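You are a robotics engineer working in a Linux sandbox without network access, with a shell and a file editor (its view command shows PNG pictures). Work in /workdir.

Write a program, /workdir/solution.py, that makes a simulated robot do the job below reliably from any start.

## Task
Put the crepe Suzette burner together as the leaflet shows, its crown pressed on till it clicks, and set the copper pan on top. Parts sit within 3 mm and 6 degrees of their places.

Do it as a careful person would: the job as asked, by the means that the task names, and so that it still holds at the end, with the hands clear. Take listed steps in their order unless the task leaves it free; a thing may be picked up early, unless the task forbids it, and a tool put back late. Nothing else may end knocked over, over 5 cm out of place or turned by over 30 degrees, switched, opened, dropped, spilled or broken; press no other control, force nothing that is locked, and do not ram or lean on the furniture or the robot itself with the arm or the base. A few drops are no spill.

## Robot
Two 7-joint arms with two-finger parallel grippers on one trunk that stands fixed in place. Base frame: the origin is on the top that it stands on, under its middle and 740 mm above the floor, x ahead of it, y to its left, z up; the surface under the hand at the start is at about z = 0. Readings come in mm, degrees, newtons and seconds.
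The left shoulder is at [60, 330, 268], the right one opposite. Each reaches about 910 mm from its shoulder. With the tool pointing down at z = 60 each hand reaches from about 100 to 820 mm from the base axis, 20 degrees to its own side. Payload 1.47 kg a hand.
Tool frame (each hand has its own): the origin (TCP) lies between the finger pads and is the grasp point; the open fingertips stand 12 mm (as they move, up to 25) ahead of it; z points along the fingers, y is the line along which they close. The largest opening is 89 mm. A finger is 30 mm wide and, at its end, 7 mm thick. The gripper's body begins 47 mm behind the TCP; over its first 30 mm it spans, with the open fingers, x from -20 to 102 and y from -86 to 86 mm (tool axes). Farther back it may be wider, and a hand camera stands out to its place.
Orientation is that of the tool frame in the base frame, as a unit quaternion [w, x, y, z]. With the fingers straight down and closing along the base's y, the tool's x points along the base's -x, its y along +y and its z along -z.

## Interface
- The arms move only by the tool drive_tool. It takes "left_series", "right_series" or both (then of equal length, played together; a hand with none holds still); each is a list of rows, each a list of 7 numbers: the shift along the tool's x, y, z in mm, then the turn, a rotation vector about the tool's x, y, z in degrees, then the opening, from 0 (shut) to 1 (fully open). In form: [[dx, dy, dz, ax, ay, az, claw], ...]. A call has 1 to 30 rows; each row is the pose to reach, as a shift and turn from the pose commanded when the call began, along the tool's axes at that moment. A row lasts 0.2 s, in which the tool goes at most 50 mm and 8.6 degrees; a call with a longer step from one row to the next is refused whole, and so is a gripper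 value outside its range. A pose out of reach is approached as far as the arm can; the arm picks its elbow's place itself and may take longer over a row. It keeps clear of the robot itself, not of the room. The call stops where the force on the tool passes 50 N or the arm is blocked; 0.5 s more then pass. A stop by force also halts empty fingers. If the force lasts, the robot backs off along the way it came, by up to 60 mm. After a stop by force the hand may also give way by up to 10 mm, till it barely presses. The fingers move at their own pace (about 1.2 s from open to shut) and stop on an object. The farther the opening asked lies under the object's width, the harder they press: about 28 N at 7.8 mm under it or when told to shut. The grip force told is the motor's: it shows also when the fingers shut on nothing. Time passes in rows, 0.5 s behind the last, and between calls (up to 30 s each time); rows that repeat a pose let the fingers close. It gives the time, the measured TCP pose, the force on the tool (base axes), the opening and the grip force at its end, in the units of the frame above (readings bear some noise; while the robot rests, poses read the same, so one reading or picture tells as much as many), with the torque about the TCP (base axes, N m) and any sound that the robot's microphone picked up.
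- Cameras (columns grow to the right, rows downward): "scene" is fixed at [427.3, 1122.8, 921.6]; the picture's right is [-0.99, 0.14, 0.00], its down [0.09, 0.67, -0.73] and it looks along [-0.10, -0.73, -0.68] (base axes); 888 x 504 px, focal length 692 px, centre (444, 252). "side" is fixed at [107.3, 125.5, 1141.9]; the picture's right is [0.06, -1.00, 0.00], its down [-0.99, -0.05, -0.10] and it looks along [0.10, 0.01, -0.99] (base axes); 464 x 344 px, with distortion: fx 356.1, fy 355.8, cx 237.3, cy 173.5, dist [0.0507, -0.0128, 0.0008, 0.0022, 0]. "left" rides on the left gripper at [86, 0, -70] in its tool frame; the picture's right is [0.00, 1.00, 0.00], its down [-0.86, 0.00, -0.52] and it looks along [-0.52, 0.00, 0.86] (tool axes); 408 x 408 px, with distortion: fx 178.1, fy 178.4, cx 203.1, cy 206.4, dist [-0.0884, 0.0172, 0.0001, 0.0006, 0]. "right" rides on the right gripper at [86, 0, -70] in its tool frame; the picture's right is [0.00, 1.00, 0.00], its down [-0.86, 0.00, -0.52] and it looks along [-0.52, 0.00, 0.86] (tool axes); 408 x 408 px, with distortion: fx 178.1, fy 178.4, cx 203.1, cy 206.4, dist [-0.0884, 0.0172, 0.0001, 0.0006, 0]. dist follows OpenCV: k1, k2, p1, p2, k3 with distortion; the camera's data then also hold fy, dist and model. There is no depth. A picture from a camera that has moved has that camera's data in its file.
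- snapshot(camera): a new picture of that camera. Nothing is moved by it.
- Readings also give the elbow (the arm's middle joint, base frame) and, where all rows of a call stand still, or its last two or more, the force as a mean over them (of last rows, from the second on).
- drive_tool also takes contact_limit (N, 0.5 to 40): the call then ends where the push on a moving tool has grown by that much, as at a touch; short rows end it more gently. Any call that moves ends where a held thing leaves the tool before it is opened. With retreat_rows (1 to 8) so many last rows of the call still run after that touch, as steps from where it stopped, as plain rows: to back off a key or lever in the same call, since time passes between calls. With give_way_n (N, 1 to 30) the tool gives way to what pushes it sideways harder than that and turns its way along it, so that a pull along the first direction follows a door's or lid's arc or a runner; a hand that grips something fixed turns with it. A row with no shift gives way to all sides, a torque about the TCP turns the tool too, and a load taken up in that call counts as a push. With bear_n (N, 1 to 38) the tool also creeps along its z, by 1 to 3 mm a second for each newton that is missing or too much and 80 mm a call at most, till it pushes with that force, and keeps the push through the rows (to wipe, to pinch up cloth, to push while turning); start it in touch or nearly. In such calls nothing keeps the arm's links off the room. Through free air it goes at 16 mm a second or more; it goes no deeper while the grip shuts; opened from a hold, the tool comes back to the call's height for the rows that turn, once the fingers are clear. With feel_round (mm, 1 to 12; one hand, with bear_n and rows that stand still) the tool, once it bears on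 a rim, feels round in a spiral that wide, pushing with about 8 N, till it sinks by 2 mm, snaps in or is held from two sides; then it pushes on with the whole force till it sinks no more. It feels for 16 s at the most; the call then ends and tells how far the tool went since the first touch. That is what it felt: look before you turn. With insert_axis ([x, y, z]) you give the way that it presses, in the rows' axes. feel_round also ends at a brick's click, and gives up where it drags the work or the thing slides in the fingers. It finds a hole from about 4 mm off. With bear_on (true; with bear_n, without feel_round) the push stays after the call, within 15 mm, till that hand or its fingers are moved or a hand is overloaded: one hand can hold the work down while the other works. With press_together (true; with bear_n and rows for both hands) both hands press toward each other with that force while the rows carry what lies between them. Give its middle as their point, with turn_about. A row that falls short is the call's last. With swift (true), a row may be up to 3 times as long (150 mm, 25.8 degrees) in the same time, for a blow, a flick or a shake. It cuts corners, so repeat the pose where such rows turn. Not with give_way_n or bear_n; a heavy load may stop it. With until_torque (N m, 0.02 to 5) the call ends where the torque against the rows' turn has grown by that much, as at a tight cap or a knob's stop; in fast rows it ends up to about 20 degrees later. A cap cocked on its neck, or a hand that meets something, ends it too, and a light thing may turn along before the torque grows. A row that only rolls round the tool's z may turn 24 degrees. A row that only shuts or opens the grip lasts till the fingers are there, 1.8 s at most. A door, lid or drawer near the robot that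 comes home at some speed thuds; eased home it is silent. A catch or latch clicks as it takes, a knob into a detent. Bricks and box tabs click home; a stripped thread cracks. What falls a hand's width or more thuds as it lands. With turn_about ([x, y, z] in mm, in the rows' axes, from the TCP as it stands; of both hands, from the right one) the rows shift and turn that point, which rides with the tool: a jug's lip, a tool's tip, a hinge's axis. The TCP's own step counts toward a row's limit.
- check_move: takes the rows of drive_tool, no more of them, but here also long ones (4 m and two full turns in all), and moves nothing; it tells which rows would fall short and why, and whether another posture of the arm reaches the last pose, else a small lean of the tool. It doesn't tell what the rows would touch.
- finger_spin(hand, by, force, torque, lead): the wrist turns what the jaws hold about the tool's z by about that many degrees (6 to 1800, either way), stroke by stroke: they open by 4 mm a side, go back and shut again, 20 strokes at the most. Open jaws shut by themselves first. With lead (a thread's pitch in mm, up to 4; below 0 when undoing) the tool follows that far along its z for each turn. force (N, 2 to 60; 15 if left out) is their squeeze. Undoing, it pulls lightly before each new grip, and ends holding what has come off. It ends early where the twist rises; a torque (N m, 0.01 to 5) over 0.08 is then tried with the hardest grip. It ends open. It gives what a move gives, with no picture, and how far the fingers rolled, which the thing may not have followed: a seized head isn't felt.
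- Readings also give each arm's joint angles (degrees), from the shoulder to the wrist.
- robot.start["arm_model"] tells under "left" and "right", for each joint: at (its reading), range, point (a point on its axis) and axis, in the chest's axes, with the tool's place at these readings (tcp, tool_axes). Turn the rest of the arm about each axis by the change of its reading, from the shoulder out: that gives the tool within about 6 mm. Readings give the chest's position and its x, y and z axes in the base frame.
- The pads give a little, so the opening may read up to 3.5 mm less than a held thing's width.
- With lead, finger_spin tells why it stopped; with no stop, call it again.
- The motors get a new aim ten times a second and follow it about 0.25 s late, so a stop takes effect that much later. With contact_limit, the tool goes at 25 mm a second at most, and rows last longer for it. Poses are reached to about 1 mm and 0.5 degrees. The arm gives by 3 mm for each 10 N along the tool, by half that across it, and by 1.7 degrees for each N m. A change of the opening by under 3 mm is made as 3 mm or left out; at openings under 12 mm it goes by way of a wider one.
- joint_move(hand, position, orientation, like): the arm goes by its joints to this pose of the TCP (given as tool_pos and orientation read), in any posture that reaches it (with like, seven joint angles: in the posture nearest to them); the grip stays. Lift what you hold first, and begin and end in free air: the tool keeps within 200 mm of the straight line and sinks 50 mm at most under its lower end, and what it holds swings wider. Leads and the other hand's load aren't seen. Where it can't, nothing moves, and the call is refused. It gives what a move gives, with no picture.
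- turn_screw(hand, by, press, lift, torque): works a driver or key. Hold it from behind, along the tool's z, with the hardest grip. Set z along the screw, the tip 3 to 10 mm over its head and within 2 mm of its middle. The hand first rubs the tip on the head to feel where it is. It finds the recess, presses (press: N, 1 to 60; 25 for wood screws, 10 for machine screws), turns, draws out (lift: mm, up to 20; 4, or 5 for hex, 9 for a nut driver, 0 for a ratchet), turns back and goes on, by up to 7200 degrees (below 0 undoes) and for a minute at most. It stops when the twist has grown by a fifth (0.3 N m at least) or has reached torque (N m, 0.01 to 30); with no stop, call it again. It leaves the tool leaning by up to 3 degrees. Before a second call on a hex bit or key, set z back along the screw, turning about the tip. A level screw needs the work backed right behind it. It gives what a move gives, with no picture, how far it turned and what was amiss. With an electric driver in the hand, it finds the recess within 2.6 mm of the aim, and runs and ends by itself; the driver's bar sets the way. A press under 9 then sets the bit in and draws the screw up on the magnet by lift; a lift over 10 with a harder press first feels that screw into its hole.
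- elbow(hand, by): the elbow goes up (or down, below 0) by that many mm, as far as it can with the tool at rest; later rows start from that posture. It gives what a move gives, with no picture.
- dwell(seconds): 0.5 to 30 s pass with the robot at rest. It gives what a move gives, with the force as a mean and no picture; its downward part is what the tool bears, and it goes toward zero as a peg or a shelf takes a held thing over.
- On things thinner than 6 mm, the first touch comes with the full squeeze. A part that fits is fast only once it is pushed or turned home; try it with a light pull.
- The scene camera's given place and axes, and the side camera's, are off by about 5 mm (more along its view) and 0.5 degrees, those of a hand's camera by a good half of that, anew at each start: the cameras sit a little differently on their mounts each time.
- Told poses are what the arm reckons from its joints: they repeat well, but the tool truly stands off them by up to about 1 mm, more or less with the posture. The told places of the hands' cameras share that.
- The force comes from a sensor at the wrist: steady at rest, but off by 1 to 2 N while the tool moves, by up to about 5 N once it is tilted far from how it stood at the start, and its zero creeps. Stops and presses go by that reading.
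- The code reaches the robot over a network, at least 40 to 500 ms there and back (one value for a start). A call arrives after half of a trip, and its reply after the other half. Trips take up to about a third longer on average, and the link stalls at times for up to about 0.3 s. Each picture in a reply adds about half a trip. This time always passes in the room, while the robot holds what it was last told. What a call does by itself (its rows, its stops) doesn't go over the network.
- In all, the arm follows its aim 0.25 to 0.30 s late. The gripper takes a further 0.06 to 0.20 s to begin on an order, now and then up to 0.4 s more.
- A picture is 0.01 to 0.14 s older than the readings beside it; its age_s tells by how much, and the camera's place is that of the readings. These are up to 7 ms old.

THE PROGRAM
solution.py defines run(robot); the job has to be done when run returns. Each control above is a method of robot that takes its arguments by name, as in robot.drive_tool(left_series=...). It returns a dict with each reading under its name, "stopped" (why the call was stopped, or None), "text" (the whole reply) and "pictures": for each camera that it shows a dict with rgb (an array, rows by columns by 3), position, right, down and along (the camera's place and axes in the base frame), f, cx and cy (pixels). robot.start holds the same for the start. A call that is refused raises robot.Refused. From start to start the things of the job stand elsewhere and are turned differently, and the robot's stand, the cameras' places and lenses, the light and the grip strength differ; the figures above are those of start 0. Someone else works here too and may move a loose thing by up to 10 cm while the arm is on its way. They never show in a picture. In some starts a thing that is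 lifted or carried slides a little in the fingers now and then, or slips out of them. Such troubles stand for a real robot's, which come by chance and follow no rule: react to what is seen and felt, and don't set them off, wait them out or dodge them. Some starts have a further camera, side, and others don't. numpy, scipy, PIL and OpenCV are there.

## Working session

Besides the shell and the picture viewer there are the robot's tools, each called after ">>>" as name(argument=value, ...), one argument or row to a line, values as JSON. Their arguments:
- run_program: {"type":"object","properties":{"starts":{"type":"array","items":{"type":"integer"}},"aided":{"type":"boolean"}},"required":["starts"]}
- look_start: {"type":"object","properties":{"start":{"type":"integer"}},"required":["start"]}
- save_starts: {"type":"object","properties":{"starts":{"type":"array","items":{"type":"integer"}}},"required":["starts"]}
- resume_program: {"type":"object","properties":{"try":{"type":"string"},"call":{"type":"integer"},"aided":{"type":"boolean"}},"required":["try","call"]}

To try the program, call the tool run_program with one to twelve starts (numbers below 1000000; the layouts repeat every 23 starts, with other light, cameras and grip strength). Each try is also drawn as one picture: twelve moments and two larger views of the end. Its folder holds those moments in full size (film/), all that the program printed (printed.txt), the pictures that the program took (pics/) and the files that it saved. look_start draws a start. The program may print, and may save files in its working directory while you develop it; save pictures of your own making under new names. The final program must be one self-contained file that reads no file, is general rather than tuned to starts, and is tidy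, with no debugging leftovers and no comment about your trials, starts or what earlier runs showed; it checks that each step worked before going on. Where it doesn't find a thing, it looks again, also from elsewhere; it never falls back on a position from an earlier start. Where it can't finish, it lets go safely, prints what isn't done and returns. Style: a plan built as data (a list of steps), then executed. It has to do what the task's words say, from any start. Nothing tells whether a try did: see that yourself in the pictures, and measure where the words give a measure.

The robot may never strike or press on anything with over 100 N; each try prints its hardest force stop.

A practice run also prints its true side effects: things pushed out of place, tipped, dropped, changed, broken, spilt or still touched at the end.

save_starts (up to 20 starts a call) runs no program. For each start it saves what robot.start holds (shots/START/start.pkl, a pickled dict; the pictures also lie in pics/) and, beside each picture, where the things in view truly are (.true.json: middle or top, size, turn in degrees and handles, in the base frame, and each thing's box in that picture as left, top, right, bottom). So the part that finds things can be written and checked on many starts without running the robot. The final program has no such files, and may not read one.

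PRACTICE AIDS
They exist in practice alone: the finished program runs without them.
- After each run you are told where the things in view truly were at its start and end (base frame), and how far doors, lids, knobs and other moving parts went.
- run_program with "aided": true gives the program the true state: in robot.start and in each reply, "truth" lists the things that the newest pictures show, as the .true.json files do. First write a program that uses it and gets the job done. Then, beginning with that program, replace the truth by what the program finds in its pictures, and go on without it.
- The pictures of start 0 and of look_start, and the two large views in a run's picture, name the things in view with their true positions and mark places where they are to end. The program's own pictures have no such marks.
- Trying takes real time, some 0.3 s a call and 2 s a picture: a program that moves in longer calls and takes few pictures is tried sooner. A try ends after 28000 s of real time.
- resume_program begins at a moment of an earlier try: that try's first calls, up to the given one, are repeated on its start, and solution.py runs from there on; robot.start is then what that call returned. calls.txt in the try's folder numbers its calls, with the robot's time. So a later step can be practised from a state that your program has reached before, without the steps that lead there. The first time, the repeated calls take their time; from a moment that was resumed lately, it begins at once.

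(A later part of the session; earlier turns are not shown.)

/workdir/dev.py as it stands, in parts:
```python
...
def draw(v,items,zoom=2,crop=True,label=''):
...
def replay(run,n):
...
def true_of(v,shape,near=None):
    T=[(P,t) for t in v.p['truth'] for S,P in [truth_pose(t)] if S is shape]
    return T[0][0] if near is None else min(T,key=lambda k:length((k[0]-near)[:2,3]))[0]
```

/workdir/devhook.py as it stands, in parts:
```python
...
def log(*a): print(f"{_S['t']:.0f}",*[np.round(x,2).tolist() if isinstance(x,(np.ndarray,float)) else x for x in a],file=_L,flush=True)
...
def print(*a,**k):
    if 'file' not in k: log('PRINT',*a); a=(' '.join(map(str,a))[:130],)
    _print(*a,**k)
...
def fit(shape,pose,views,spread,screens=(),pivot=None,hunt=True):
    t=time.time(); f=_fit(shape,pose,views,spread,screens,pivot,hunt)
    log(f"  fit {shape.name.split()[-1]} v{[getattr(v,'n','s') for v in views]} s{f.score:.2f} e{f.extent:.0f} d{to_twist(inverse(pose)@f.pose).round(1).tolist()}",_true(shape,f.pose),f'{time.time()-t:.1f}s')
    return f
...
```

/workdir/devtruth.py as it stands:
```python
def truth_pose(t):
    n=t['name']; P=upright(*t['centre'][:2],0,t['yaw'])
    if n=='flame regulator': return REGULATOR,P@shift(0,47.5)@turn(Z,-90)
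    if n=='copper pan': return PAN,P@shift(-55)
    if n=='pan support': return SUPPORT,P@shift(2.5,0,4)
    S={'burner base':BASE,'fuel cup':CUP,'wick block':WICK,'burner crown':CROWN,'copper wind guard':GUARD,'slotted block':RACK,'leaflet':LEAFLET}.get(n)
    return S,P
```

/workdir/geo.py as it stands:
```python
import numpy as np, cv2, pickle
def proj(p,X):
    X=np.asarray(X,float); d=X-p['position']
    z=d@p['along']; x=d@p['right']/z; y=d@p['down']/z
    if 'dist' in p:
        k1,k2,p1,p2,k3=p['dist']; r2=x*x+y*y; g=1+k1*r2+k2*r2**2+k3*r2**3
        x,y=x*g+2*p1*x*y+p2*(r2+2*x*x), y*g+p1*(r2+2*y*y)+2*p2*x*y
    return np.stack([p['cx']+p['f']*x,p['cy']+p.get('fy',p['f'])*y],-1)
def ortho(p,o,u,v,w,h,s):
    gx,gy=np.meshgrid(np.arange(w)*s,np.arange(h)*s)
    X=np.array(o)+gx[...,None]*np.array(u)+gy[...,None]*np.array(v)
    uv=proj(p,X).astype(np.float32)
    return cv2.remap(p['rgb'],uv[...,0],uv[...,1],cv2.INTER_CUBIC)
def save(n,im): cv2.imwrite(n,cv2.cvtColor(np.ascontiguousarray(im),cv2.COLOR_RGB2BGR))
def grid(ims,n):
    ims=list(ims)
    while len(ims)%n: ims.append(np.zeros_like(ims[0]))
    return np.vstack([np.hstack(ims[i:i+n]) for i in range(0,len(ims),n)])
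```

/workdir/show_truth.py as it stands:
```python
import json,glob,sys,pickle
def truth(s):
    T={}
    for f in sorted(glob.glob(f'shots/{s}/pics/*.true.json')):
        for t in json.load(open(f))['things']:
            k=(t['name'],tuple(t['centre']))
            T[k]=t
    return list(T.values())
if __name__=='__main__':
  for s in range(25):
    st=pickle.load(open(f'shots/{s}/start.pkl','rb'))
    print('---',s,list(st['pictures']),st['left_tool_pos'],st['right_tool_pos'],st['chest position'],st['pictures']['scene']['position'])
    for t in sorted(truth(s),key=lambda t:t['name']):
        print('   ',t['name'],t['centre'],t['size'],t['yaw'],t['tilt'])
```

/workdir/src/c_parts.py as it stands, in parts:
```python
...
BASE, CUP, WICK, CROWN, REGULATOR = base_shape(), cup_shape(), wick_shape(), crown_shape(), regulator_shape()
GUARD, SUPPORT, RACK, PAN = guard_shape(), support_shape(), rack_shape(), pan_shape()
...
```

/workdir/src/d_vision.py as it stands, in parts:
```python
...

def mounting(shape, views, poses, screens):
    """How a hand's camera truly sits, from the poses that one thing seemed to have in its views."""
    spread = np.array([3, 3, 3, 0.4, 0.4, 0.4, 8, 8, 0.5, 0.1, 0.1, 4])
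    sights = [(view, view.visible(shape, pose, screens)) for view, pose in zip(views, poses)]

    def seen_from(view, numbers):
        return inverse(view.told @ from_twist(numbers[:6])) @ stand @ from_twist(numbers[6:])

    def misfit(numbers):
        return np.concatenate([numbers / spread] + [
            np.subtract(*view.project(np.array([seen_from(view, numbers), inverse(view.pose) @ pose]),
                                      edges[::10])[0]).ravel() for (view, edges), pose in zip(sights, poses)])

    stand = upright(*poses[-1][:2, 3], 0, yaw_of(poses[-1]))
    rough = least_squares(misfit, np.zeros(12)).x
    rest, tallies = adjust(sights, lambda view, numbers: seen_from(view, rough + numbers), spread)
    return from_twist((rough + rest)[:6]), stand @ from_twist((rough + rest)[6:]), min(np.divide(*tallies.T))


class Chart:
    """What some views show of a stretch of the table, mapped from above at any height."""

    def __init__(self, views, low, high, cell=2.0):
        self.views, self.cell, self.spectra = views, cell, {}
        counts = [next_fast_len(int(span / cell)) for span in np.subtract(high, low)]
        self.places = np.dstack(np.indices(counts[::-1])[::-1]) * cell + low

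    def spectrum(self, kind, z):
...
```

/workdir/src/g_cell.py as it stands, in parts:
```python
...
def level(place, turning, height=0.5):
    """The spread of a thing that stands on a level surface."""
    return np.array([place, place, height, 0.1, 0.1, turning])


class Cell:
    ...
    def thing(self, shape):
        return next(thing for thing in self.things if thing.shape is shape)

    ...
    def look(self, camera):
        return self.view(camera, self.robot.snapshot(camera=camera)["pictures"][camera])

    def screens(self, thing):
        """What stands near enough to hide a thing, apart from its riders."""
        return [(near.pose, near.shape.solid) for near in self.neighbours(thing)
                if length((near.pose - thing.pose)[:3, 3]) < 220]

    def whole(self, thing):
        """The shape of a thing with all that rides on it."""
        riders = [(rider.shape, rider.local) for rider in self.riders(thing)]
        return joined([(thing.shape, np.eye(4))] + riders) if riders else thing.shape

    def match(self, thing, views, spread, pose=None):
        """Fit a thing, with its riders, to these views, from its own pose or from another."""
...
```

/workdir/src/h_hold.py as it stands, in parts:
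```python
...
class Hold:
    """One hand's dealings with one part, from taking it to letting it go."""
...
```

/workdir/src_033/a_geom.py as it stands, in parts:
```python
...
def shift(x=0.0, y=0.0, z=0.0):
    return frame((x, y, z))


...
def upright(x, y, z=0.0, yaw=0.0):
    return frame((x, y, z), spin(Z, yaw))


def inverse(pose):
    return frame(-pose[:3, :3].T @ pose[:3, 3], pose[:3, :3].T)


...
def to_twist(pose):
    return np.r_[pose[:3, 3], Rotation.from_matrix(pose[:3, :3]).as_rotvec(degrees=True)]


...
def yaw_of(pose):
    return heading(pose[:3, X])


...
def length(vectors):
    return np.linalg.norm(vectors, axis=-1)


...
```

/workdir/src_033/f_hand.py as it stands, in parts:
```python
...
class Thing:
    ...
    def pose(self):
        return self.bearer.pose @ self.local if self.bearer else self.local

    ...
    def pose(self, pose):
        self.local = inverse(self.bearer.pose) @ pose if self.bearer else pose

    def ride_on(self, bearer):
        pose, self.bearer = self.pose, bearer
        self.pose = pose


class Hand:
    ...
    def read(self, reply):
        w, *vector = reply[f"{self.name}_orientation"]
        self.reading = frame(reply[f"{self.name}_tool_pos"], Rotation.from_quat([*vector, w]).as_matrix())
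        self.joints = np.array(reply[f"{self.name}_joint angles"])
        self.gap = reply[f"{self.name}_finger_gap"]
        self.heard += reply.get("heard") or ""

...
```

```bash
cd /workdir; cut -c1-200 runs/035_start42/log.txt | sed -n '120,400p' | grep -v "fit pan v\[[0-9]*\] \|plain" | head -120; cat pantest.py
```

```text
533   held z 118.11 off [2.8, -2.3, -0.8, -2.2, -6.1, -0.6]
536 drive r [132.6, 44.5, 149.6] F [0.0, -0.0, -4.0] gap 4.0  
538 drive r [133.5, 45.2, 145.8] F [0.0, 0.0, -2.0] gap 4.0 STOP stopped in row 5 (right hand): the force on the tool changed 
538   held z 118.32 off [3.0, -2.4, -1.1, -2.2, -6.6, -0.6]
540 drive r [128.8, 43.1, 149.7] F [1.0, 0.0, -4.0] gap 4.0  
542 drive r [128.5, 43.0, 146.0] F [1.0, -1.0, -0.0] gap 4.0 STOP stopped in row 5 (right hand): the force on the tool changed 
542   held z 118.56 off [3.3, -2.6, -1.2, -2.6, -7.3, -0.7]
544 drive r [134.9, 45.8, 149.9] F [0.0, -0.0, -4.0] gap 4.0  
546 drive r [135.3, 45.5, 145.9] F [0.0, 0.0, -1.0] gap 4.0 STOP stopped in row 5 (right hand): the force on the tool changed 
546   held z 118.3 off [3.4, -2.6, -0.9, -2.6, -7.8, -0.7]
548 drive r [132.8, 42.9, 149.8] F [0.0, 0.0, -4.0] gap 4.0  
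550 drive r [133.1, 43.6, 146.1] F [0.0, 0.0, -2.0] gap 4.0 STOP stopped in row 5 (right hand): the force on the tool changed 
550   held z 117.36 off [3.1, -2.6, 1.3, -3.1, -8.4, -0.8]
552 drive r [131.0, 44.0, 150.9] F [0.0, 0.0, -4.0] gap 4.0  
554 drive r [130.0, 44.6, 146.4] F [1.0, 0.0, -2.0] gap 4.0 STOP stopped in row 5 (right hand): the force on the tool changed 
554   held z 118.01 off [3.6, -2.7, -0.3, -3.1, -9.0, -0.8]
556 drive r [128.9, 42.4, 150.4] F [1.0, -0.0, -4.0] gap 4.0  
558 drive r [128.2, 43.1, 146.2] F [1.0, 0.0, -2.0] gap 4.0 STOP stopped in row 5 (right hand): the force on the tool changed 
558   held z 118.11 off [3.8, -2.8, 0.1, -3.2, -9.6, -0.8]
561 drive r [137.0, 44.4, 150.7] F [1.0, -0.0, -4.0] gap 4.0  
562 drive r [136.5, 44.7, 146.2] F [0.0, -0.0, -1.0] gap 4.0 STOP stopped in row 4 (right hand): the force on the tool changed 
562   held z 118.17 off [3.8, -2.8, 0.1, -3.3, -9.7, -0.7]
565 drive r [137.4, 46.0, 191.5] F [1.0, -0.0, -4.0] gap 4.0  
568 joint r [209.6, -9.8, 198.0] F [1.0, 0.0, -4.0] gap 4.0 q [-7, -32, 40, 156, -106, -46, 7] dq 2.03  
570 joint r [273.1, -89.7, 111.9] F [0.0, 0.0, -4.0] gap 4.0 q [-11, -16, 26, 174, -78, -34, -40] dq 2.2  
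572 joint r [245.2, -122.8, 47.7] F [1.0, 0.0, -4.0] gap 4.0 q [-13, 12, 12, 172, -83, -36, -84] dq 1.54  
573 joint r [318.8, -239.9, 47.7] F [1.0, 0.0, -4.0] gap 4.0 q [-24, 19, -3, 155, -113, -41, -68] dq 2.75  
574 joint r [346.9, -365.7, 48.0] F [1.0, 0.0, -4.0] gap 4.0 q [-30, 27, -14, 138, -126, -52, -62] dq 0.37  
576 joint r [318.7, -419.1, 139.1] F [1.0, -0.0, -4.0] gap 4.0 q [-32, 14, -22, 134, -140, -64, -50] dq 1.48  
576   held z 108.55 off [3.5, -2.7, 2.5, -3.6, -11.5, -1.1]
581 drive r [319.1, -421.2, 55.9] F [1.0, -0.0, -4.0] gap 4.0  
581   held z 23.76 off [3.5, -2.6, 2.5, -3.2, -11.5, -1.1]
584 drive r [319.1, -421.1, 31.7] F [1.0, -0.0, -2.0] gap 4.0 STOP stopped in row 11 (right hand): the force on the tool change 
584   held z 1.76 off [3.5, -2.7, 2.5, -3.4, -11.5, -1.1]
587 drive r [319.1, -420.7, 31.8] F [1.0, 0.0, 1.0] gap 12.0  
588 drive r [313.1, -440.3, 58.8] F [1.0, -0.0, 0.0] gap 12.0  
590 drive r [312.9, -440.6, 138.9] F [1.0, -0.0, 0.0] gap 12.0  
590 PRINT set the pan on top: the copper pan does not go in
590 --- choice right cost 14.43 grasp 6 tilt 39.8
592 drive r [312.8, -440.5, 138.7] F [1.0, 0.0, 1.0] gap 12.0  
594 joint r [561.6, -622.6, 313.7] F [-2.0, 2.0, 1.0] gap 12.0 q [-53, -4, 15, 131, -58, -3, -11] dq 2.35  
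597 joint r [468.0, -425.3, 226.0] F [-0.0, 0.0, 0.0] gap 12.0 q [-74, -25, 56, 132, 24, 59, 29] dq 2.99  
600 joint r [362.0, -437.2, 140.2] F [1.0, 0.0, 0.0] gap 12.0 q [-95, -5, 54, 139, 36, 75, -58] dq 7.26  
605 drive r [361.3, -458.1, 54.3] F [1.0, 0.0, 1.0] gap 12.0  
605   fit pan v[27, 28] s0.59 e960 d[-1.5, 0.0, 0.0, -0.0, 0.0, 0.2] err[-2.2 -1.0 z0.0/0.0 y0.1 t0.0/0] 0.1s
608 drive r [361.7, -437.0, 28.8] F [1.0, 0.0, 0.0] gap 12.0  
609 drive r [362.0, -436.0, 29.5] F [1.0, 2.0, 4.0] gap 5.6  
609   held z 0.16 off [-0.0, 1.1, 2.0, 1.0, -0.3, -0.3]
612 drive r [361.5, -437.6, 56.0] F [1.0, -0.0, -4.0] gap 5.6  
612   held z 26.04 off [-0.0, 1.3, 2.0, 0.7, -0.3, -0.4]
616 joint r [411.2, -315.9, 49.1] F [1.0, -0.0, -4.0] gap 5.6 q [-60, 13, 43, 143, 37, 49, -51] dq 3.05  
618 joint r [370.2, -189.3, 49.3] F [2.0, 0.0, -4.0] gap 5.6 q [-30, 7, 35, 149, 50, 47, -54] dq 1.47  
620 joint r [361.9, -124.0, 48.7] F [1.0, 0.0, -4.0] gap 5.6 q [-8, 4, 26, 151, 68, 40, -51] dq 0.31  
621 joint r [330.2, -127.4, 48.3] F [1.0, 0.0, -4.0] gap 5.6 q [8, -3, 15, 160, 83, 36, -52] dq 1.17  
623 joint r [332.1, -83.1, 114.0] F [1.0, 0.0, -4.0] gap 5.6 q [29, -15, 2, 160, 73, 34, -30] dq 1.14  
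624 joint r [274.0, 4.6, 198.9] F [2.0, -0.0, -4.0] gap 5.6 q [42, -26, 7, 156, 60, 35, -1] dq 0.7  
626 joint r [175.7, 27.6, 189.4] F [1.0, -0.0, -4.0] gap 5.6 q [60, -34, 16, 166, 65, 18, 21] dq 1.02  
626   held z 161.41 off [1.8, 3.0, 1.0, 1.4, -0.5, -1.8]
626   fit base v[31] s0.55 e534 d[3.0, 0.5, 1.0, 0.1, 0.1, -6.6] err[-1.3 -0.3 z1.0/0.0 y1.7 t0.1/0] 0.5s
630 drive r [161.6, 30.2, 159.3] F [1.0, -0.0, -4.0] gap 5.6  
630   held z 127.77 off [1.8, 3.1, 1.0, 1.3, -0.5, -1.8]
630   fit base v[32] s0.57 e441 d[0.8, 0.4, 0.8, 0.1, 0.1, 0.5] err[-2.0 -0.9 z0.8/0.0 y2.1 t0.1/0] 0.5s
634 drive r [160.5, 31.5, 143.4] F [-0.0, -0.0, 1.0] gap 5.6 STOP stopped in row 9 (right hand): the force on the tool changed 
634   held z 113.59 off [1.8, 3.1, 1.0, 1.6, -0.4, -1.8]
638 drive r [160.9, 31.3, 141.1] F [1.0, 0.0, 1.0] gap 12.0  
640 drive r [157.8, 10.6, 167.9] F [1.0, 0.0, 1.0] gap 12.0  
641 drive r [157.8, 10.7, 189.6] F [1.0, -0.0, 0.0] gap 12.0  
644 joint r [217.5, 45.4, 209.7] F [0.0, 0.0, 0.0] gap 12.0 q [52, -16, 9, 139, 20, 51, 109] dq 2.36  
647 joint r [216.9, 191.0, 210.0] F [1.0, 0.0, 1.0] gap 12.0 q [59, 6, 16, 118, -8, 42, 20] dq 3.95  
650 joint r [338.8, 73.5, 297.5] F [0.0, 0.0, 1.0] gap 12.0 q [74, -8, -19, 118, 0, 56, -37] dq 3.25  
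652 joint r [95.8, 89.0, 210.4] F [-0.0, 0.0, 1.0] gap 12.0 q [85, -8, 0, 129, 0, 59, -115] dq 0.3  
652   fit base v[34, 35, 36] s0.34 e682 d[0.1, -0.5, 0.4, -0.0, -0.0, -1.5] err[-2.2 -0.4 z0.4/0.0 y0.6 t0.0/0] 1.6s
652   fit pan v[34, 35, 36] s0.36 e1231 d[-4.2, 1.7, 2.3, 2.1, 0.6, -2.7] err[1.7 -3.9 z115.1/112.0 y-0.6 t2.2/0] 0.2s
652   fit pan v[34, 35, 36] s0.32 e1242 d[-2.4, 1.2, 1.7, 2.2, -0.0, -2.9] err[-0.2 -3.9 z114.6/112.0 y-0.8 t2.2/0] 0.2s
652   fit pan v[34, 35, 36] s0.33 e1243 d[-2.4, -0.7, 1.0, 0.0, 0.0, -2.3] err[-0.6 -2.0 z113.8/112.0 y-0.2 t0.0/0] 0.2s
652 MISFIT pan [2.38, 0.82, 1.48] err[-0.6 -2.0 z113.8/112.0 y-0.2 t0.0/0] err[-2.2 -0.4 z0.4/0.0 y0.6 t0.0/0]
657 joint r [302.8, -48.1, 224.0] F [1.0, 0.0, 0.0] gap 12.0 q [63, -22, -27, 141, 22, 59, -43] dq 2.11  
660 joint r [175.6, 28.3, 190.6] F [1.0, 0.0, 0.0] gap 12.0 q [61, -34, 16, 166, 64, 17, 22] dq 0.39  
662 drive r [157.5, 9.9, 169.3] F [1.0, 0.0, 1.0] gap 12.0  
665 drive r [161.0, 30.8, 143.3] F [1.0, 0.0, 0.0] gap 12.0  
666 drive r [160.9, 30.8, 143.2] F [1.0, 2.0, 2.0] gap 5.2  
668 drive r [160.9, 31.4, 144.9] F [1.0, 0.0, -4.0] gap 5.6  
669 drive r [158.2, 29.8, 148.4] F [1.0, 0.0, -4.0] gap 5.6  
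670 drive r [158.0, 30.1, 143.4] F [1.0, 0.0, -4.0] gap 5.6  
672 drive r [157.8, 30.3, 145.4] F [1.0, -0.0, 1.0] gap 12.0  
673 drive r [154.9, 7.9, 171.5] F [1.0, 0.0, 0.0] gap 12.0  
674 drive r [154.7, 8.3, 189.3] F [1.0, 0.0, 1.0] gap 12.0  
677 joint r [257.3, -20.7, 267.6] F [1.0, 0.0, 0.0] gap 12.0 q [41, -23, 2, 136, 28, 69, 103] dq 2.25  
678 joint r [217.3, 46.1, 210.0] F [0.0, -0.0, 1.0] gap 12.0 q [52, -16, 9, 139, 20, 51, 109] dq 2.17  
682 joint r [216.7, 191.5, 209.7] F [0.0, 0.0, 1.0] gap 12.0 q [59, 6, 16, 118, -8, 42, 19] dq 3.76  
685 joint r [338.9, 73.7, 297.3] F [-0.0, 0.0, 1.0] gap 12.0 q [74, -8, -18, 118, 0, 57, -37] dq 4.08  
687 joint r [95.9, 89.7, 209.5] F [0.0, 0.0, 0.0] gap 12.0 q [83, -8, 2, 129, 0, 59, -115] dq 2.2  
687   fit base v[38, 39, 40] s0.37 e686 d[-0.7, -0.1, -0.1, 0.0, -0.1, 0.4] err[-1.5 -0.1 z-0.1/0.0 y1.1 t0.1/0] 1.5s
687   fit pan v[38, 39, 40] s0.36 e1217 d[-0.3, 2.1, 0.2, 2.0, 0.5, -1.0] err[0.5 -2.9 z114.0/112.0 y-0.2 t2.1/0] 0.2s
687   fit pan v[38, 39, 40] s0.34 e1215 d[-1.2, 2.2, -0.1, 1.8, 0.9, -1.4] err[1.5 -2.9 z113.7/112.0 y-0.6 t2.1/0] 0.2s
687   fit pan v[38, 39, 40] s0.34 e1218 d[-0.2, 0.6, 0.6, 0.0, 0.0, -0.9] err[0.2 -1.5 z114.4/112.0 y-0.0 t0.1/0] 0.2s
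687 MISFIT pan [-0.32, -0.88, 2.5] err[0.2 -1.5 z114.4/112.0 y-0.0 t0.1/0] err[-1.5 -0.1 z-0.1/0.0 y1.1 t0.1/0]
687 DONE pan [0.7, 0.8, 2.5, 0.1, 0.1, -2.1] err[0.2 -1.5 z114.4/112.0 y-0.0 t0.1/0] 
exec(open('dev.py').read())
import re
out=[]
for d in sorted(glob.glob('runs/033_*')):
    run=d[5:]; L=open(d+'/log.txt').read(); L=L[L.index('set the pan on top'):]; hold=None; row=[]
    for n in sorted({int(m) for m in re.findall(r'fit pan v\[(\d+)\]',L)}):
        c,v=replay(run,n); pan=c.thing(PAN); b=c.thing(BASE)
        if not isinstance(pan.bearer,Hand): continue
        if hold: pan.local=hold.part.local
        c.look=lambda cam:v; hold=Hold(c,pan.bearer,pan,None,None,None,0); hold.look()
        if len(sys.argv)>1: k=fit(PAN,pan.pose,[v],eval(sys.argv[1]),c.screens(pan)); pan.pose=k.pose; sc=k.score
        if length((pan.pose-b.pose)[:2,3])>20: continue
        T=true_of(v,PAN)[:2,3]-true_of(v,BASE)[:2,3]; f=c.match(b,[v],level(2,1))
        keep=c.things; 
        for t in c.riders(b):
            if t.shape is not GUARD: t.ride_on(None)
        g=c.match(b,[v],level(2,1))
        u=hold.hand.pose[:2,3]-b.pose[:2,3]; u/=length(u); t=hold.hand.pose[:2,X]; t/=length(t); M=np.array([u,t])
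        e=[M@(pan.pose[:2,3]-k.pose[:2,3]-T) for k in (f,g)]+[M@(pan.pose-true_of(v,PAN))[:2,3],M@(g.pose-true_of(v,BASE))[:2,3]]
        row.append(np.r_[np.concatenate(e),f.score,sc if len(sys.argv)>1 else 0])
    print(run,np.mean(row,0).round(2)); out.append(np.mean(row,0))
out=np.array(out); print('mean',out.mean(0),'\nrms ',np.sqrt((out**2).mean(0)))
```

```bash
cd /workdir; cat > q1.py <<'E'
exec(open('dev.py').read())
run='035_start42'; ims=[]
for n in (1,2,3,4,5,10,11,12,31,32,34,35,36,38,39,40):
    c,v=replay(run,n); b=c.thing(BASE); pan=c.thing(PAN); T=true_of(v,BASE)
    c6,_=replay(run,6); v.pose=v.told@c6.hands[1].mount
    if pan.bearer is b: pan.ride_on(None)
    T=upright(*T[:2,3],0,yaw_of(T))
    b.pose=T
    fs=[fit(c.whole(b),T@shift(z=dz),[v],np.array([3,3,3,.5,.5,1.]),c.screens(b)) for dz in (0,3,6,-3)]
    f=max(fs)
    print(n,np.round(v.p['arms'][1][0]).astype(int),[round(k.score,2) for k in fs],int(f.extent),(f.pose-T)[:3,3].round(1),to_twist(inverse(T)@f.pose)[3:].round(1))
    if n in (11,32,34,35,36,5): ims.append(draw(v,[(c.whole(b),f.pose,c.screens(b))],crop=False,label=str(n)))
from PIL import Image
Image.fromarray(np.vstack([np.hstack(ims[:3]),np.hstack(ims[3:])])).save('v/q1.png')
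E
python q1.py
```

```text
1 [ 55 -21  12 135  16  54 -41] [np.float64(0.67), np.float64(0.67), np.float64(0.66), np.float64(0.66)] 1181 [0.2 0.2 1.5] [-0.3 -0.   1.8]
2 [ 79   3   1 121   0  56 100] [np.float64(0.68), np.float64(0.69), np.float64(0.69), np.float64(0.69)] 1396 [ 0.3 -0.5  1.8] [-0.2 -0.2  1.7]
3 [  75    7   -3  115    0   57 -148] [np.float64(0.67), np.float64(0.67), np.float64(0.67), np.float64(0.67)] 1466 [ 0.5 -0.3  1.6] [-0.1  0.   1.7]
4 [ 73  -2  -4 114   0  69 -91] [np.float64(0.66), np.float64(0.67), np.float64(0.69), np.float64(0.67)] 1378 [ 0.5 -0.2  1.4] [-0.2  0.1  1.9]
5 [ 71  -3   7 128   0  56  38] [np.float64(0.68), np.float64(0.68), np.float64(0.67), np.float64(0.69)] 1497 [ 0.3 -0.5  1.8] [-0.1 -0.1  1.7]
10 [  -5  -71   61  147 -103  -54   58] [np.float64(0.53), np.float64(0.53), np.float64(0.53), np.float64(0.53)] 597 [-1.1  2.   4.5] [0.1 0.3 2. ]
11 [ -4 -64  65 155 -91 -48  39] [np.float64(0.49), np.float64(0.49), np.float64(0.48), np.float64(0.47)] 412 [-1.1  2.   5. ] [-0.1  0.4  1.3]
12 [ -4 -63  65 157 -89 -48  35] [np.float64(0.46), np.float64(0.48), np.float64(0.48), np.float64(0.46)] 394 [-1.1  1.7  6. ] [-0.2  0.5  1.3]
31 [ 60 -34  16 166  65  18  21] [np.float64(0.55), np.float64(0.55), np.float64(0.57), np.float64(0.56)] 532 [-1.1 -0.7  2. ] [-0.   0.   1.6]
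32 [ 66 -26  21 166  80   4  21] [np.float64(0.62), np.float64(0.62), np.float64(0.61), np.float64(0.62)] 434 [-1.7 -1.3  1.5] [0.2 0.1 2.2]
34 [ 52 -16   9 139  20  51 109] [np.float64(0.5), np.float64(0.49), np.float64(0.44), np.float64(0.59)] 223 [-2.2 -0.4  1.4] [-0.  -0.5  1.7]
35 [ 59   6  16 118  -8  42  20] [np.float64(0.57), np.float64(0.48), np.float64(0.51), np.float64(0.5)] 242 [ 2.5 -2.2  1.2] [ 0.2 -0.1  2.7]
36 [  85   -8    0  129    0   59 -115] [np.float64(0.41), np.float64(0.42), np.float64(0.42), np.float64(0.48)] 195 [-0.4  2.5  1. ] [0.4 0.1 0.4]
38 [ 52 -16   9 139  20  51 109] [np.float64(0.6), np.float64(0.59), np.float64(0.49), np.float64(0.61)] 244 [-1.7 -0.8  1.3] [-0.1 -0.3  1.8]
39 [ 59   6  16 118  -8  42  19] [np.float64(0.58), np.float64(0.58), np.float64(0.56), np.float64(0.62)] 248 [ 2.9 -2.2 -0. ] [ 0.4 -0.2  3.1]
40 [  83   -8    2  129    0   59 -115] [np.float64(0.5), np.float64(0.43), np.float64(0.43), np.float64(0.49)] 185 [0.  1.9 1.5] [-0.4 -0.   1.1]
```

View /workdir/v/q1.png

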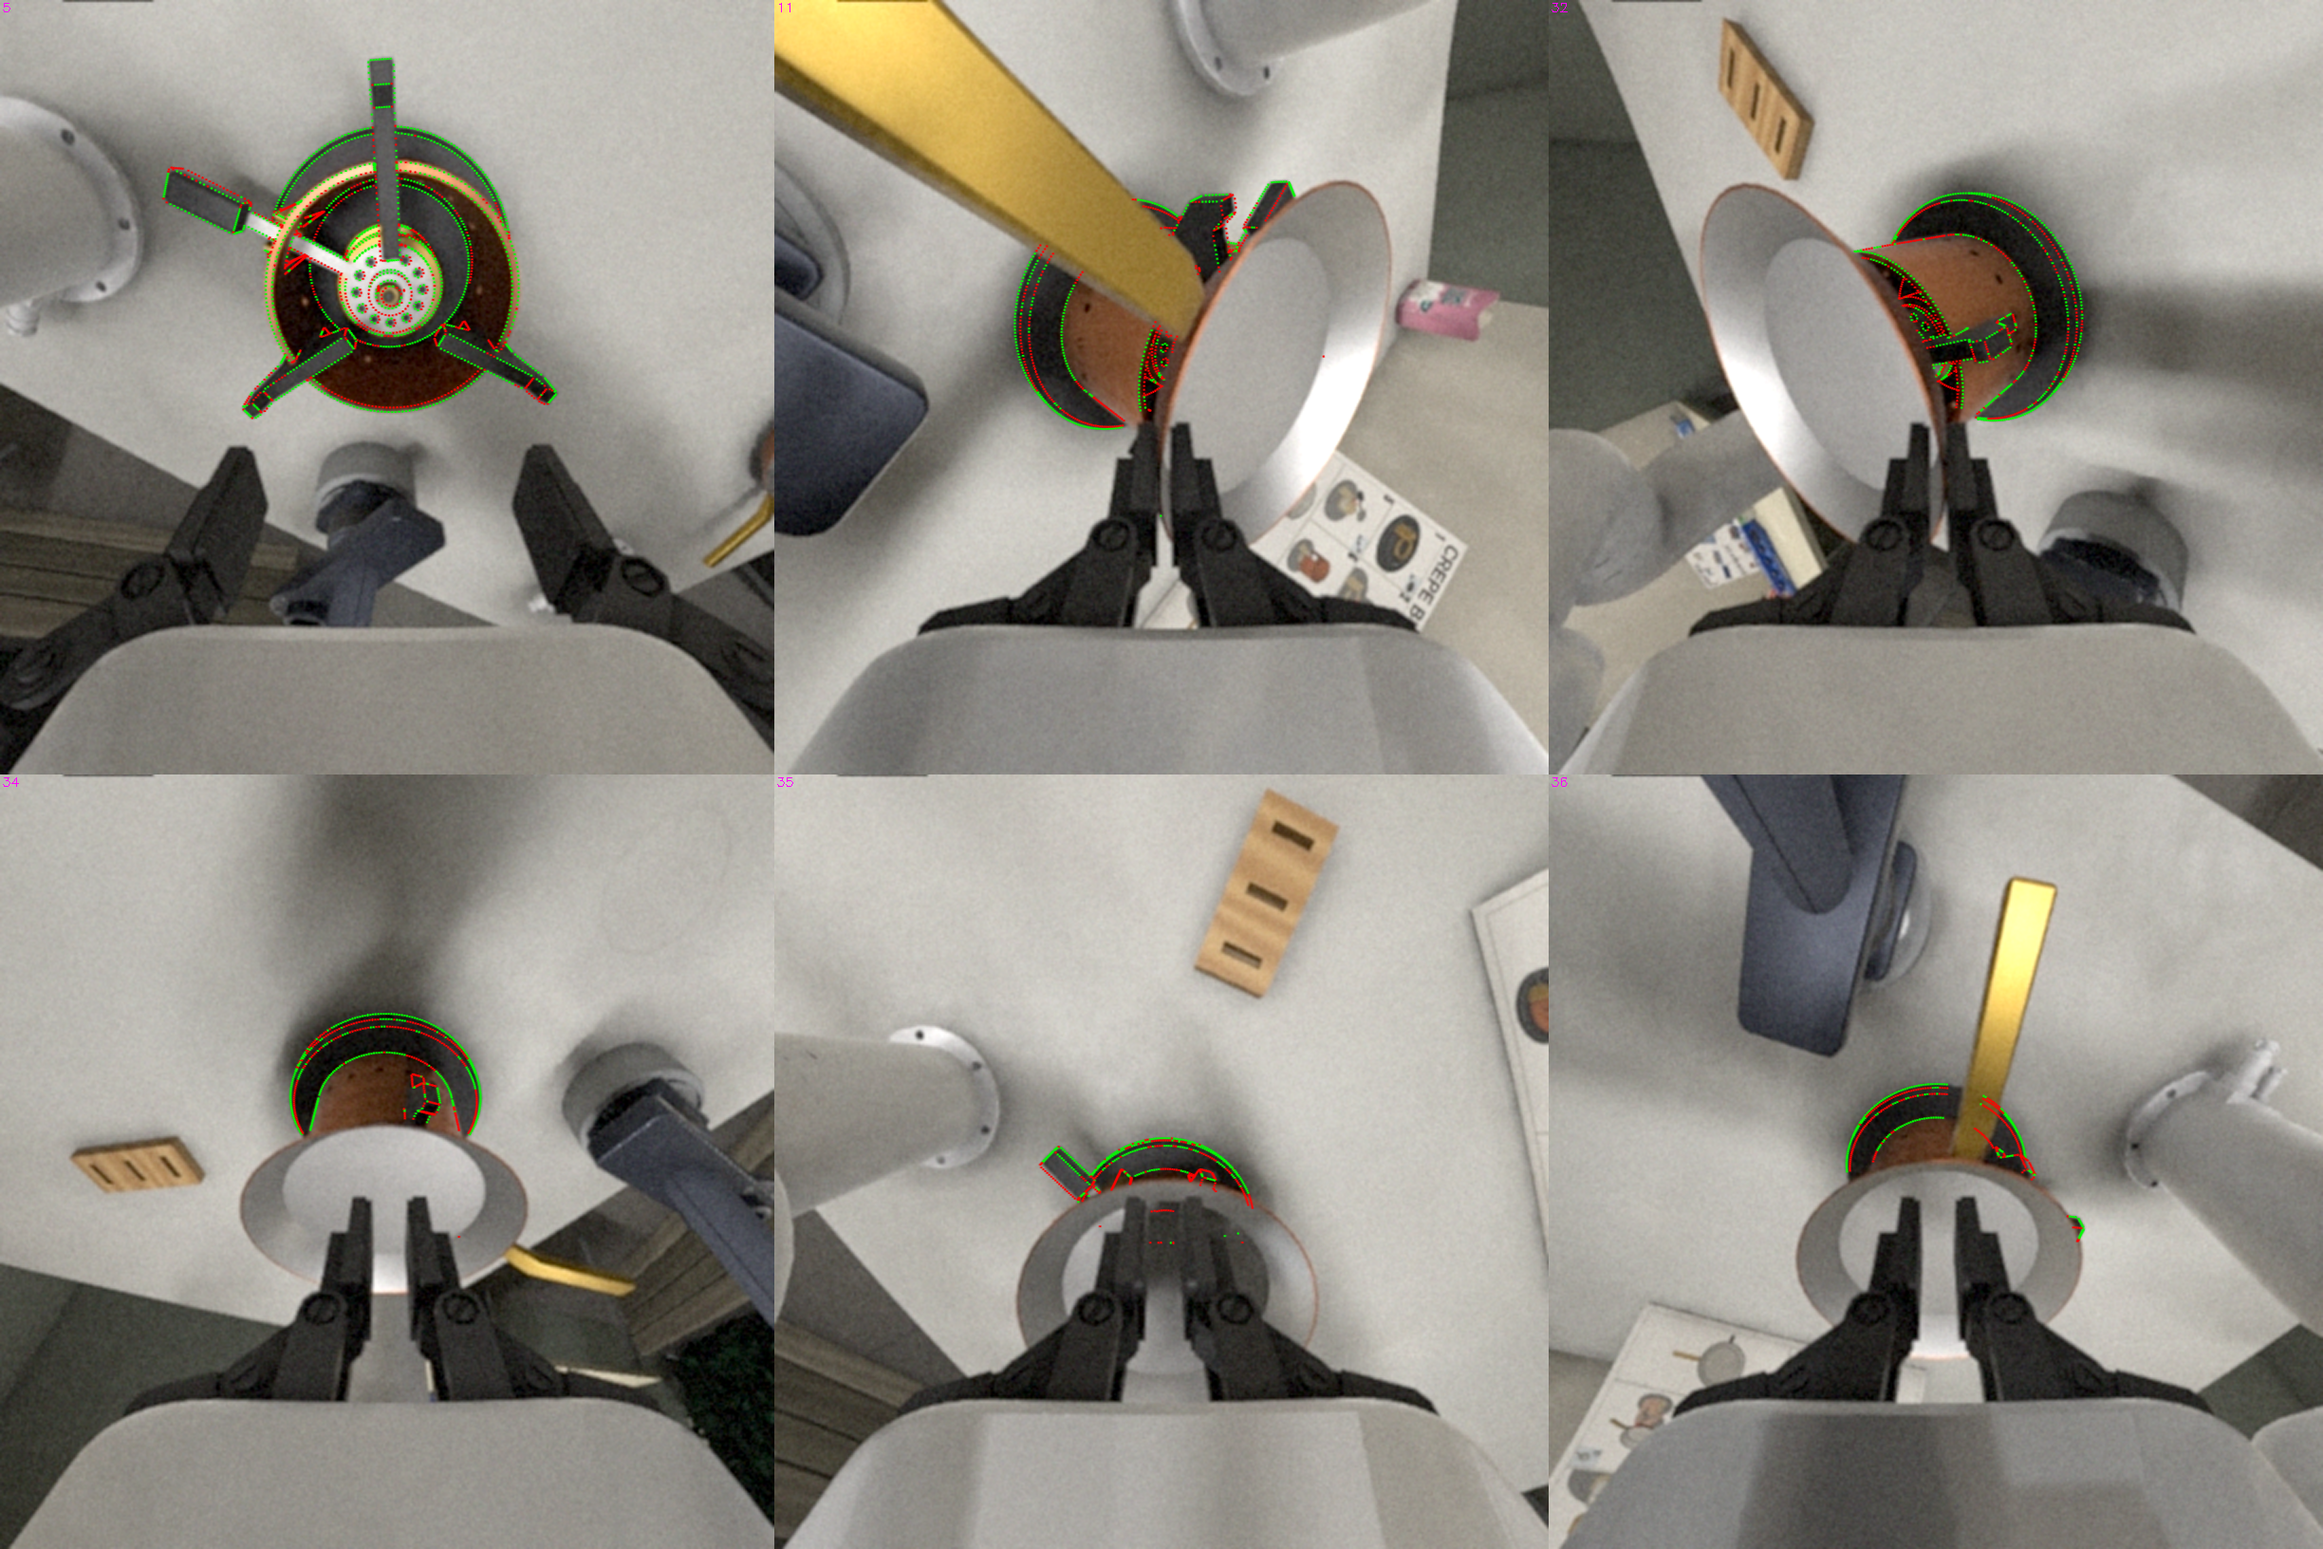

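```bash
cd /workdir; cat > pantest.py <<'E'
exec(open('dev.py').read())
import re
out=[]
for d in sorted(glob.glob('runs/033_*')+glob.glob('runs/035_*')+glob.glob('runs/027_*')+glob.glob('runs/025_*')):
    run=d[5:]; L=open(d+'/log.txt').read()
    if 'set the pan on top' not in L: continue
    L=L[L.index('set the pan on top'):]; hold=None; row=[]; last=None; after=None
    for n in sorted({int(m) for m in re.findall(r'fit pan v\[(\d+)[\],]',L)}):
        c,v=replay(run,n); pan=c.thing(PAN); b=c.thing(BASE)
        try: T=true_of(v,PAN)[:2,3]-true_of(v,BASE)[:2,3]
        except Exception: T=None
        if not isinstance(pan.bearer,Hand):
            if row: after=T; break
            continue
        if hold: pan.local=hold.part.local
        c.look=lambda cam:v; hold=Hold(c,pan.bearer,pan,None,None,None,0); hold.look()
        if length((pan.pose-b.pose)[:2,3])>20 or pan.pose[2,3]<80 or T is None: continue
        u=hold.hand.pose[:2,3]-b.pose[:2,3]; u/=length(u); t=hold.hand.pose[:2,X]; t/=length(t); M=np.array([u,t]); last=T
        if pan.pose[2,3]<121 or len(row)>2: continue
        f=c.match(b,[v],level(2,1)); g=c.match(b,[v],level(2,1,2.5))
        k=fit(PAN,pan.pose,[v],np.array([1,1,1,.7,.7,.7]),c.screens(pan))
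        e=[M@(pan.pose[:2,3]-f.pose[:2,3]-T),M@(pan.pose[:2,3]-g.pose[:2,3]-T),M@(k.pose[:2,3]-g.pose[:2,3]-T)]
        row.append(np.r_[np.concatenate(e),f.score,g.score,g.pose[2,3]])
    if row:
        r=np.r_[row[-1],M@(after-last) if after is not None else (0,0),M@(after if after is not None else last)]; print(run,r.round(1),flush=True); out.append(r)
out=np.array(out); print('mean',out.mean(0),'\nsd  ',out.std(0),'\nrms ',np.sqrt((out**2).mean(0)))
E
python pantest.py
```

```text
025_start15 [ 0.3 -0.9  0.2 -1.   0.4 -1.   0.6  0.6  0.7 -1.2  0.7  1.1  1.6]
025_start16 [ 0.5  0.   0.5 -0.   1.1  0.1  0.6  0.6 -0.1 -1.4 -0.2 -0.8 -0.6]
025_start19 [ 0.   1.6 -0.   1.6  0.6  1.7  0.6  0.6  0.   0.   0.  -0.2  0.4]
025_start20 [ 0.9 -0.2  0.6 -0.3  0.8 -0.2  0.6  0.6  1.   2.1 -0.1  2.3  1.1]
025_start21 [-0.8 -0.5 -0.8 -0.5 -0.2 -0.5  0.8  0.8  0.1  0.3 -0.9  3.4  1.1]
025_start22 [ 0.5  0.6  0.2  0.4  0.7  0.6  0.8  0.8  1.2 -1.4 -0.3  1.3  0.2]
027_start27 [ 0.5 -0.2  0.5 -0.1  0.3 -0.1  0.7  0.7  0.3  0.   0.   4.7  1.6]
027_start30 [-1.8  0.6 -1.5  0.5 -1.2  0.2  0.5  0.5 -0.7 -1.   0.1 -0.2  0.6]
027_start33 [-0.3  1.3 -0.3  1.3  0.3  1.4  0.5  0.5 -0.  -0.8 -0.6  0.  -0.6]
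027_start38 [ 0.5 -1.   0.4 -1.1  0.2 -1.   0.7  0.7  1.3 -1.  -0.3  1.   1.6]
033_start41 [-1.6 -1.5 -1.8 -1.6 -0.9 -1.5  0.6  0.6  0.9 -1.  -0.2 -0.2  2.2]
033_start42 [ 0.3  2.5 -0.4  1.1  0.4  1.2  0.3  0.5  4.2  0.   0.  -0.4 -2.6]
033_start43 [-1.2  0.2 -1.2  0.2 -1.1  0.3  0.6  0.6 -0.1  0.   0.   0.8 -0.2]
033_start44 [-1.2 -0.3 -1.  -0.3  0.3 -0.2  0.5  0.5 -0.9 -0.3 -1.2  2.2 -0.6]
033_start45 [-1.1  0.5 -1.2  0.5  0.1  0.7  0.7  0.7  0.9 -0.8  0.6  0.6 -0.4]
033_start46 [0.5 0.5 0.2 0.3 0.3 0.3 0.6 0.6 1.4 0.  0.  0.9 1.4]
033_start47 [-0.4 -1.2 -0.9 -1.4 -0.9 -1.2  0.7  0.7  2.4 -0.7 -0.7  1.7  0.4]
033_start57 [ 1.5 -0.1  1.5 -0.1  1.6 -0.   0.5  0.5 -0.3 -0.7  0.8  0.8  1.8]
035_start42 [   0.3    3.9    1.2    5.6    2.     5.7    0.3    0.3   -2.7  312.7 -384.2  306.5 -389.7]
mean [ -0.14   0.32  -0.2    0.28   0.25   0.34   0.58   0.6    0.51  16.05 -20.35  17.13 -20.03] 
sd   [ 0.88  1.28  0.9   1.5   0.82  1.51  0.12  0.1   1.36 69.94 85.77 68.22 87.13] 
rms  [ 0.89  1.32  0.92  1.53  0.86  1.54  0.59  0.61  1.46 71.75 88.15 70.33 89.41]
```

```bash
cd /workdir; cat > q2.py <<'E'
exec(open('dev.py').read())
import inspect,re
src=open('src/d_vision.py').read(); src=src[src.index('def mounting'):src.index('class Chart')]
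run='035_start42'
def calib(run,ns,zs):
    exec(src.replace('8, 8, 0.5, 0.1, 0.1, 4',f'8, 8, {zs}, 0.1, 0.1, 4'),globals())
    V=[];P=[]
    for n in ns:
        c,v=replay(run,n); b=c.thing(BASE); V.append(v); P.append(c.match(b,[v],(5,5,4,.5,.5,3)).pose)
    return mounting(c.whole(b),V,P,c.screens(b))
for zs in (0.5,0.03):
    m,st,sc=calib(run,range(1,6),zs); print(zs,to_twist(m),st[:3,3],sc)
    for n in (1,2,3,11,32,34,35,36,38,39,40):
        c,v=replay(run,n); b=c.thing(BASE); pan=c.thing(PAN); T=true_of(v,BASE); v.pose=v.told@m
        if pan.bearer is b: pan.ride_on(None)
        b.pose=upright(*T[:2,3],0,yaw_of(T)+1.7); TP=true_of(v,PAN)
        if n>33: pan.pose=upright(*TP[:2,3],112,yaw_of(TP))
        f=c.match(b,[v],level(2,1,2)); g=c.match(pan,[v],level(2,1,2)) if n<33 else fit(PAN,pan.pose,[v],level(2,1,2))
        d=v.pose[:3,3]-T[:3,3]
        print(n,'cam',d.round(),round(f.score,2),int(f.extent),(f.pose-T)[:3,3].round(1),*([round(g.score,2),(g.pose-pan.pose)[:3,3].round(1),'rel',((g.pose-pan.pose)-(f.pose-T))[:3,3].round(1)] if n>33 else []))
E
python q2.py
```

```text
0.5 [-1.64  2.81 -2.92 -0.1   0.44 -0.34] [177.33 118.57   1.68] 0.6514084862002354
1 cam [ -3.  11. 359.] 0.66 1205 [ 0.4 -0.3  1.8]
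2 cam [ 47. -14. 259.] 0.66 1397 [ 0.4 -0.6  1.7]
3 cam [-36. -32. 260.] 0.67 1469 [ 0.6 -0.5  1.6]
11 cam [-147.  -66.  217.] 0.49 413 [-1.4  2.   4.5]
32 cam [  61. -148.  218.] 0.62 438 [-1.8 -1.3  2. ]
34 cam [  91. -161.  260.] 0.47 290 [-2.2 -0.6  1.5] 0.61 [-2.6 -2.1  2.8] rel [-0.4 -1.5  1.3]
35 cam [ 70. 127. 304.] 0.59 217 [ 2.6 -2.1  0.4] 0.64 [ 1.7 -3.1  2.1] rel [-1.  -1.   1.7]
36 cam [-161.  -60.  284.] 0.44 228 [-0.2  2.4  1.1] 0.58 [-1.2  1.2  2.1] rel [-0.9 -1.2  1. ]
38 cam [  92. -160.  260.] 0.48 299 [-1.6 -0.9  1.3] 0.63 [-1.8 -1.4  2.6] rel [-0.2 -0.5  1.3]
39 cam [ 70. 128. 304.] 0.56 242 [ 3.  -1.8 -0.4] 0.67 [ 2.1 -1.8  2.8] rel [-1.  -0.   3.2]
40 cam [-161.  -61.  284.] 0.43 220 [0.1 1.8 1.6] 0.61 [-0.4  1.7  2.3] rel [-0.5 -0.1  0.7]
0.03 [-1.66  1.82 -1.57 -0.15  0.44 -0.32] [177.32 118.6    0.01] 0.5955551795904142
1 cam [ -4.  11. 357.] 0.66 1199 [0.3 0.1 0.5]
2 cam [ 47. -14. 257.] 0.65 1396 [ 0.4 -0.6  0. ]
3 cam [-36. -32. 258.] 0.66 1471 [ 0.5 -0.4 -0.1]
11 cam [-147.  -65.  216.] 0.5 414 [-0.9  2.8  3.4]
32 cam [  61. -147.  217.] 0.61 440 [-1.8 -0.4  0.9]
34 cam [  91. -161.  258.] 0.5 274 [-2.3 -0.3  0.5] 0.6 [-2.7 -1.8  1.3] rel [-0.5 -1.5  0.8]
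35 cam [ 70. 128. 302.] 0.59 219 [ 2.8 -1.8 -0.3] 0.63 [ 1.9 -2.7  0.6] rel [-0.9 -0.9  0.9]
36 cam [-161.  -60.  282.] 0.47 216 [-0.3  2.4 -0.2] 0.56 [-1.2  1.2  0.6] rel [-0.9 -1.2  0.8]
38 cam [  92. -160.  258.] 0.55 267 [-1.8 -0.6  0. ] 0.63 [-2.  -1.1  1.1] rel [-0.2 -0.5  1.1]
39 cam [ 70. 129. 302.] 0.58 242 [ 3.2 -1.5 -0.1] 0.66 [ 2.2 -1.4  1.5] rel [-1.   0.1  1.6]
40 cam [-161.  -61.  282.] 0.41 225 [0.1 1.7 0.5] 0.6 [-0.4  1.6  0.7] rel [-0.5 -0.1  0.3]
```

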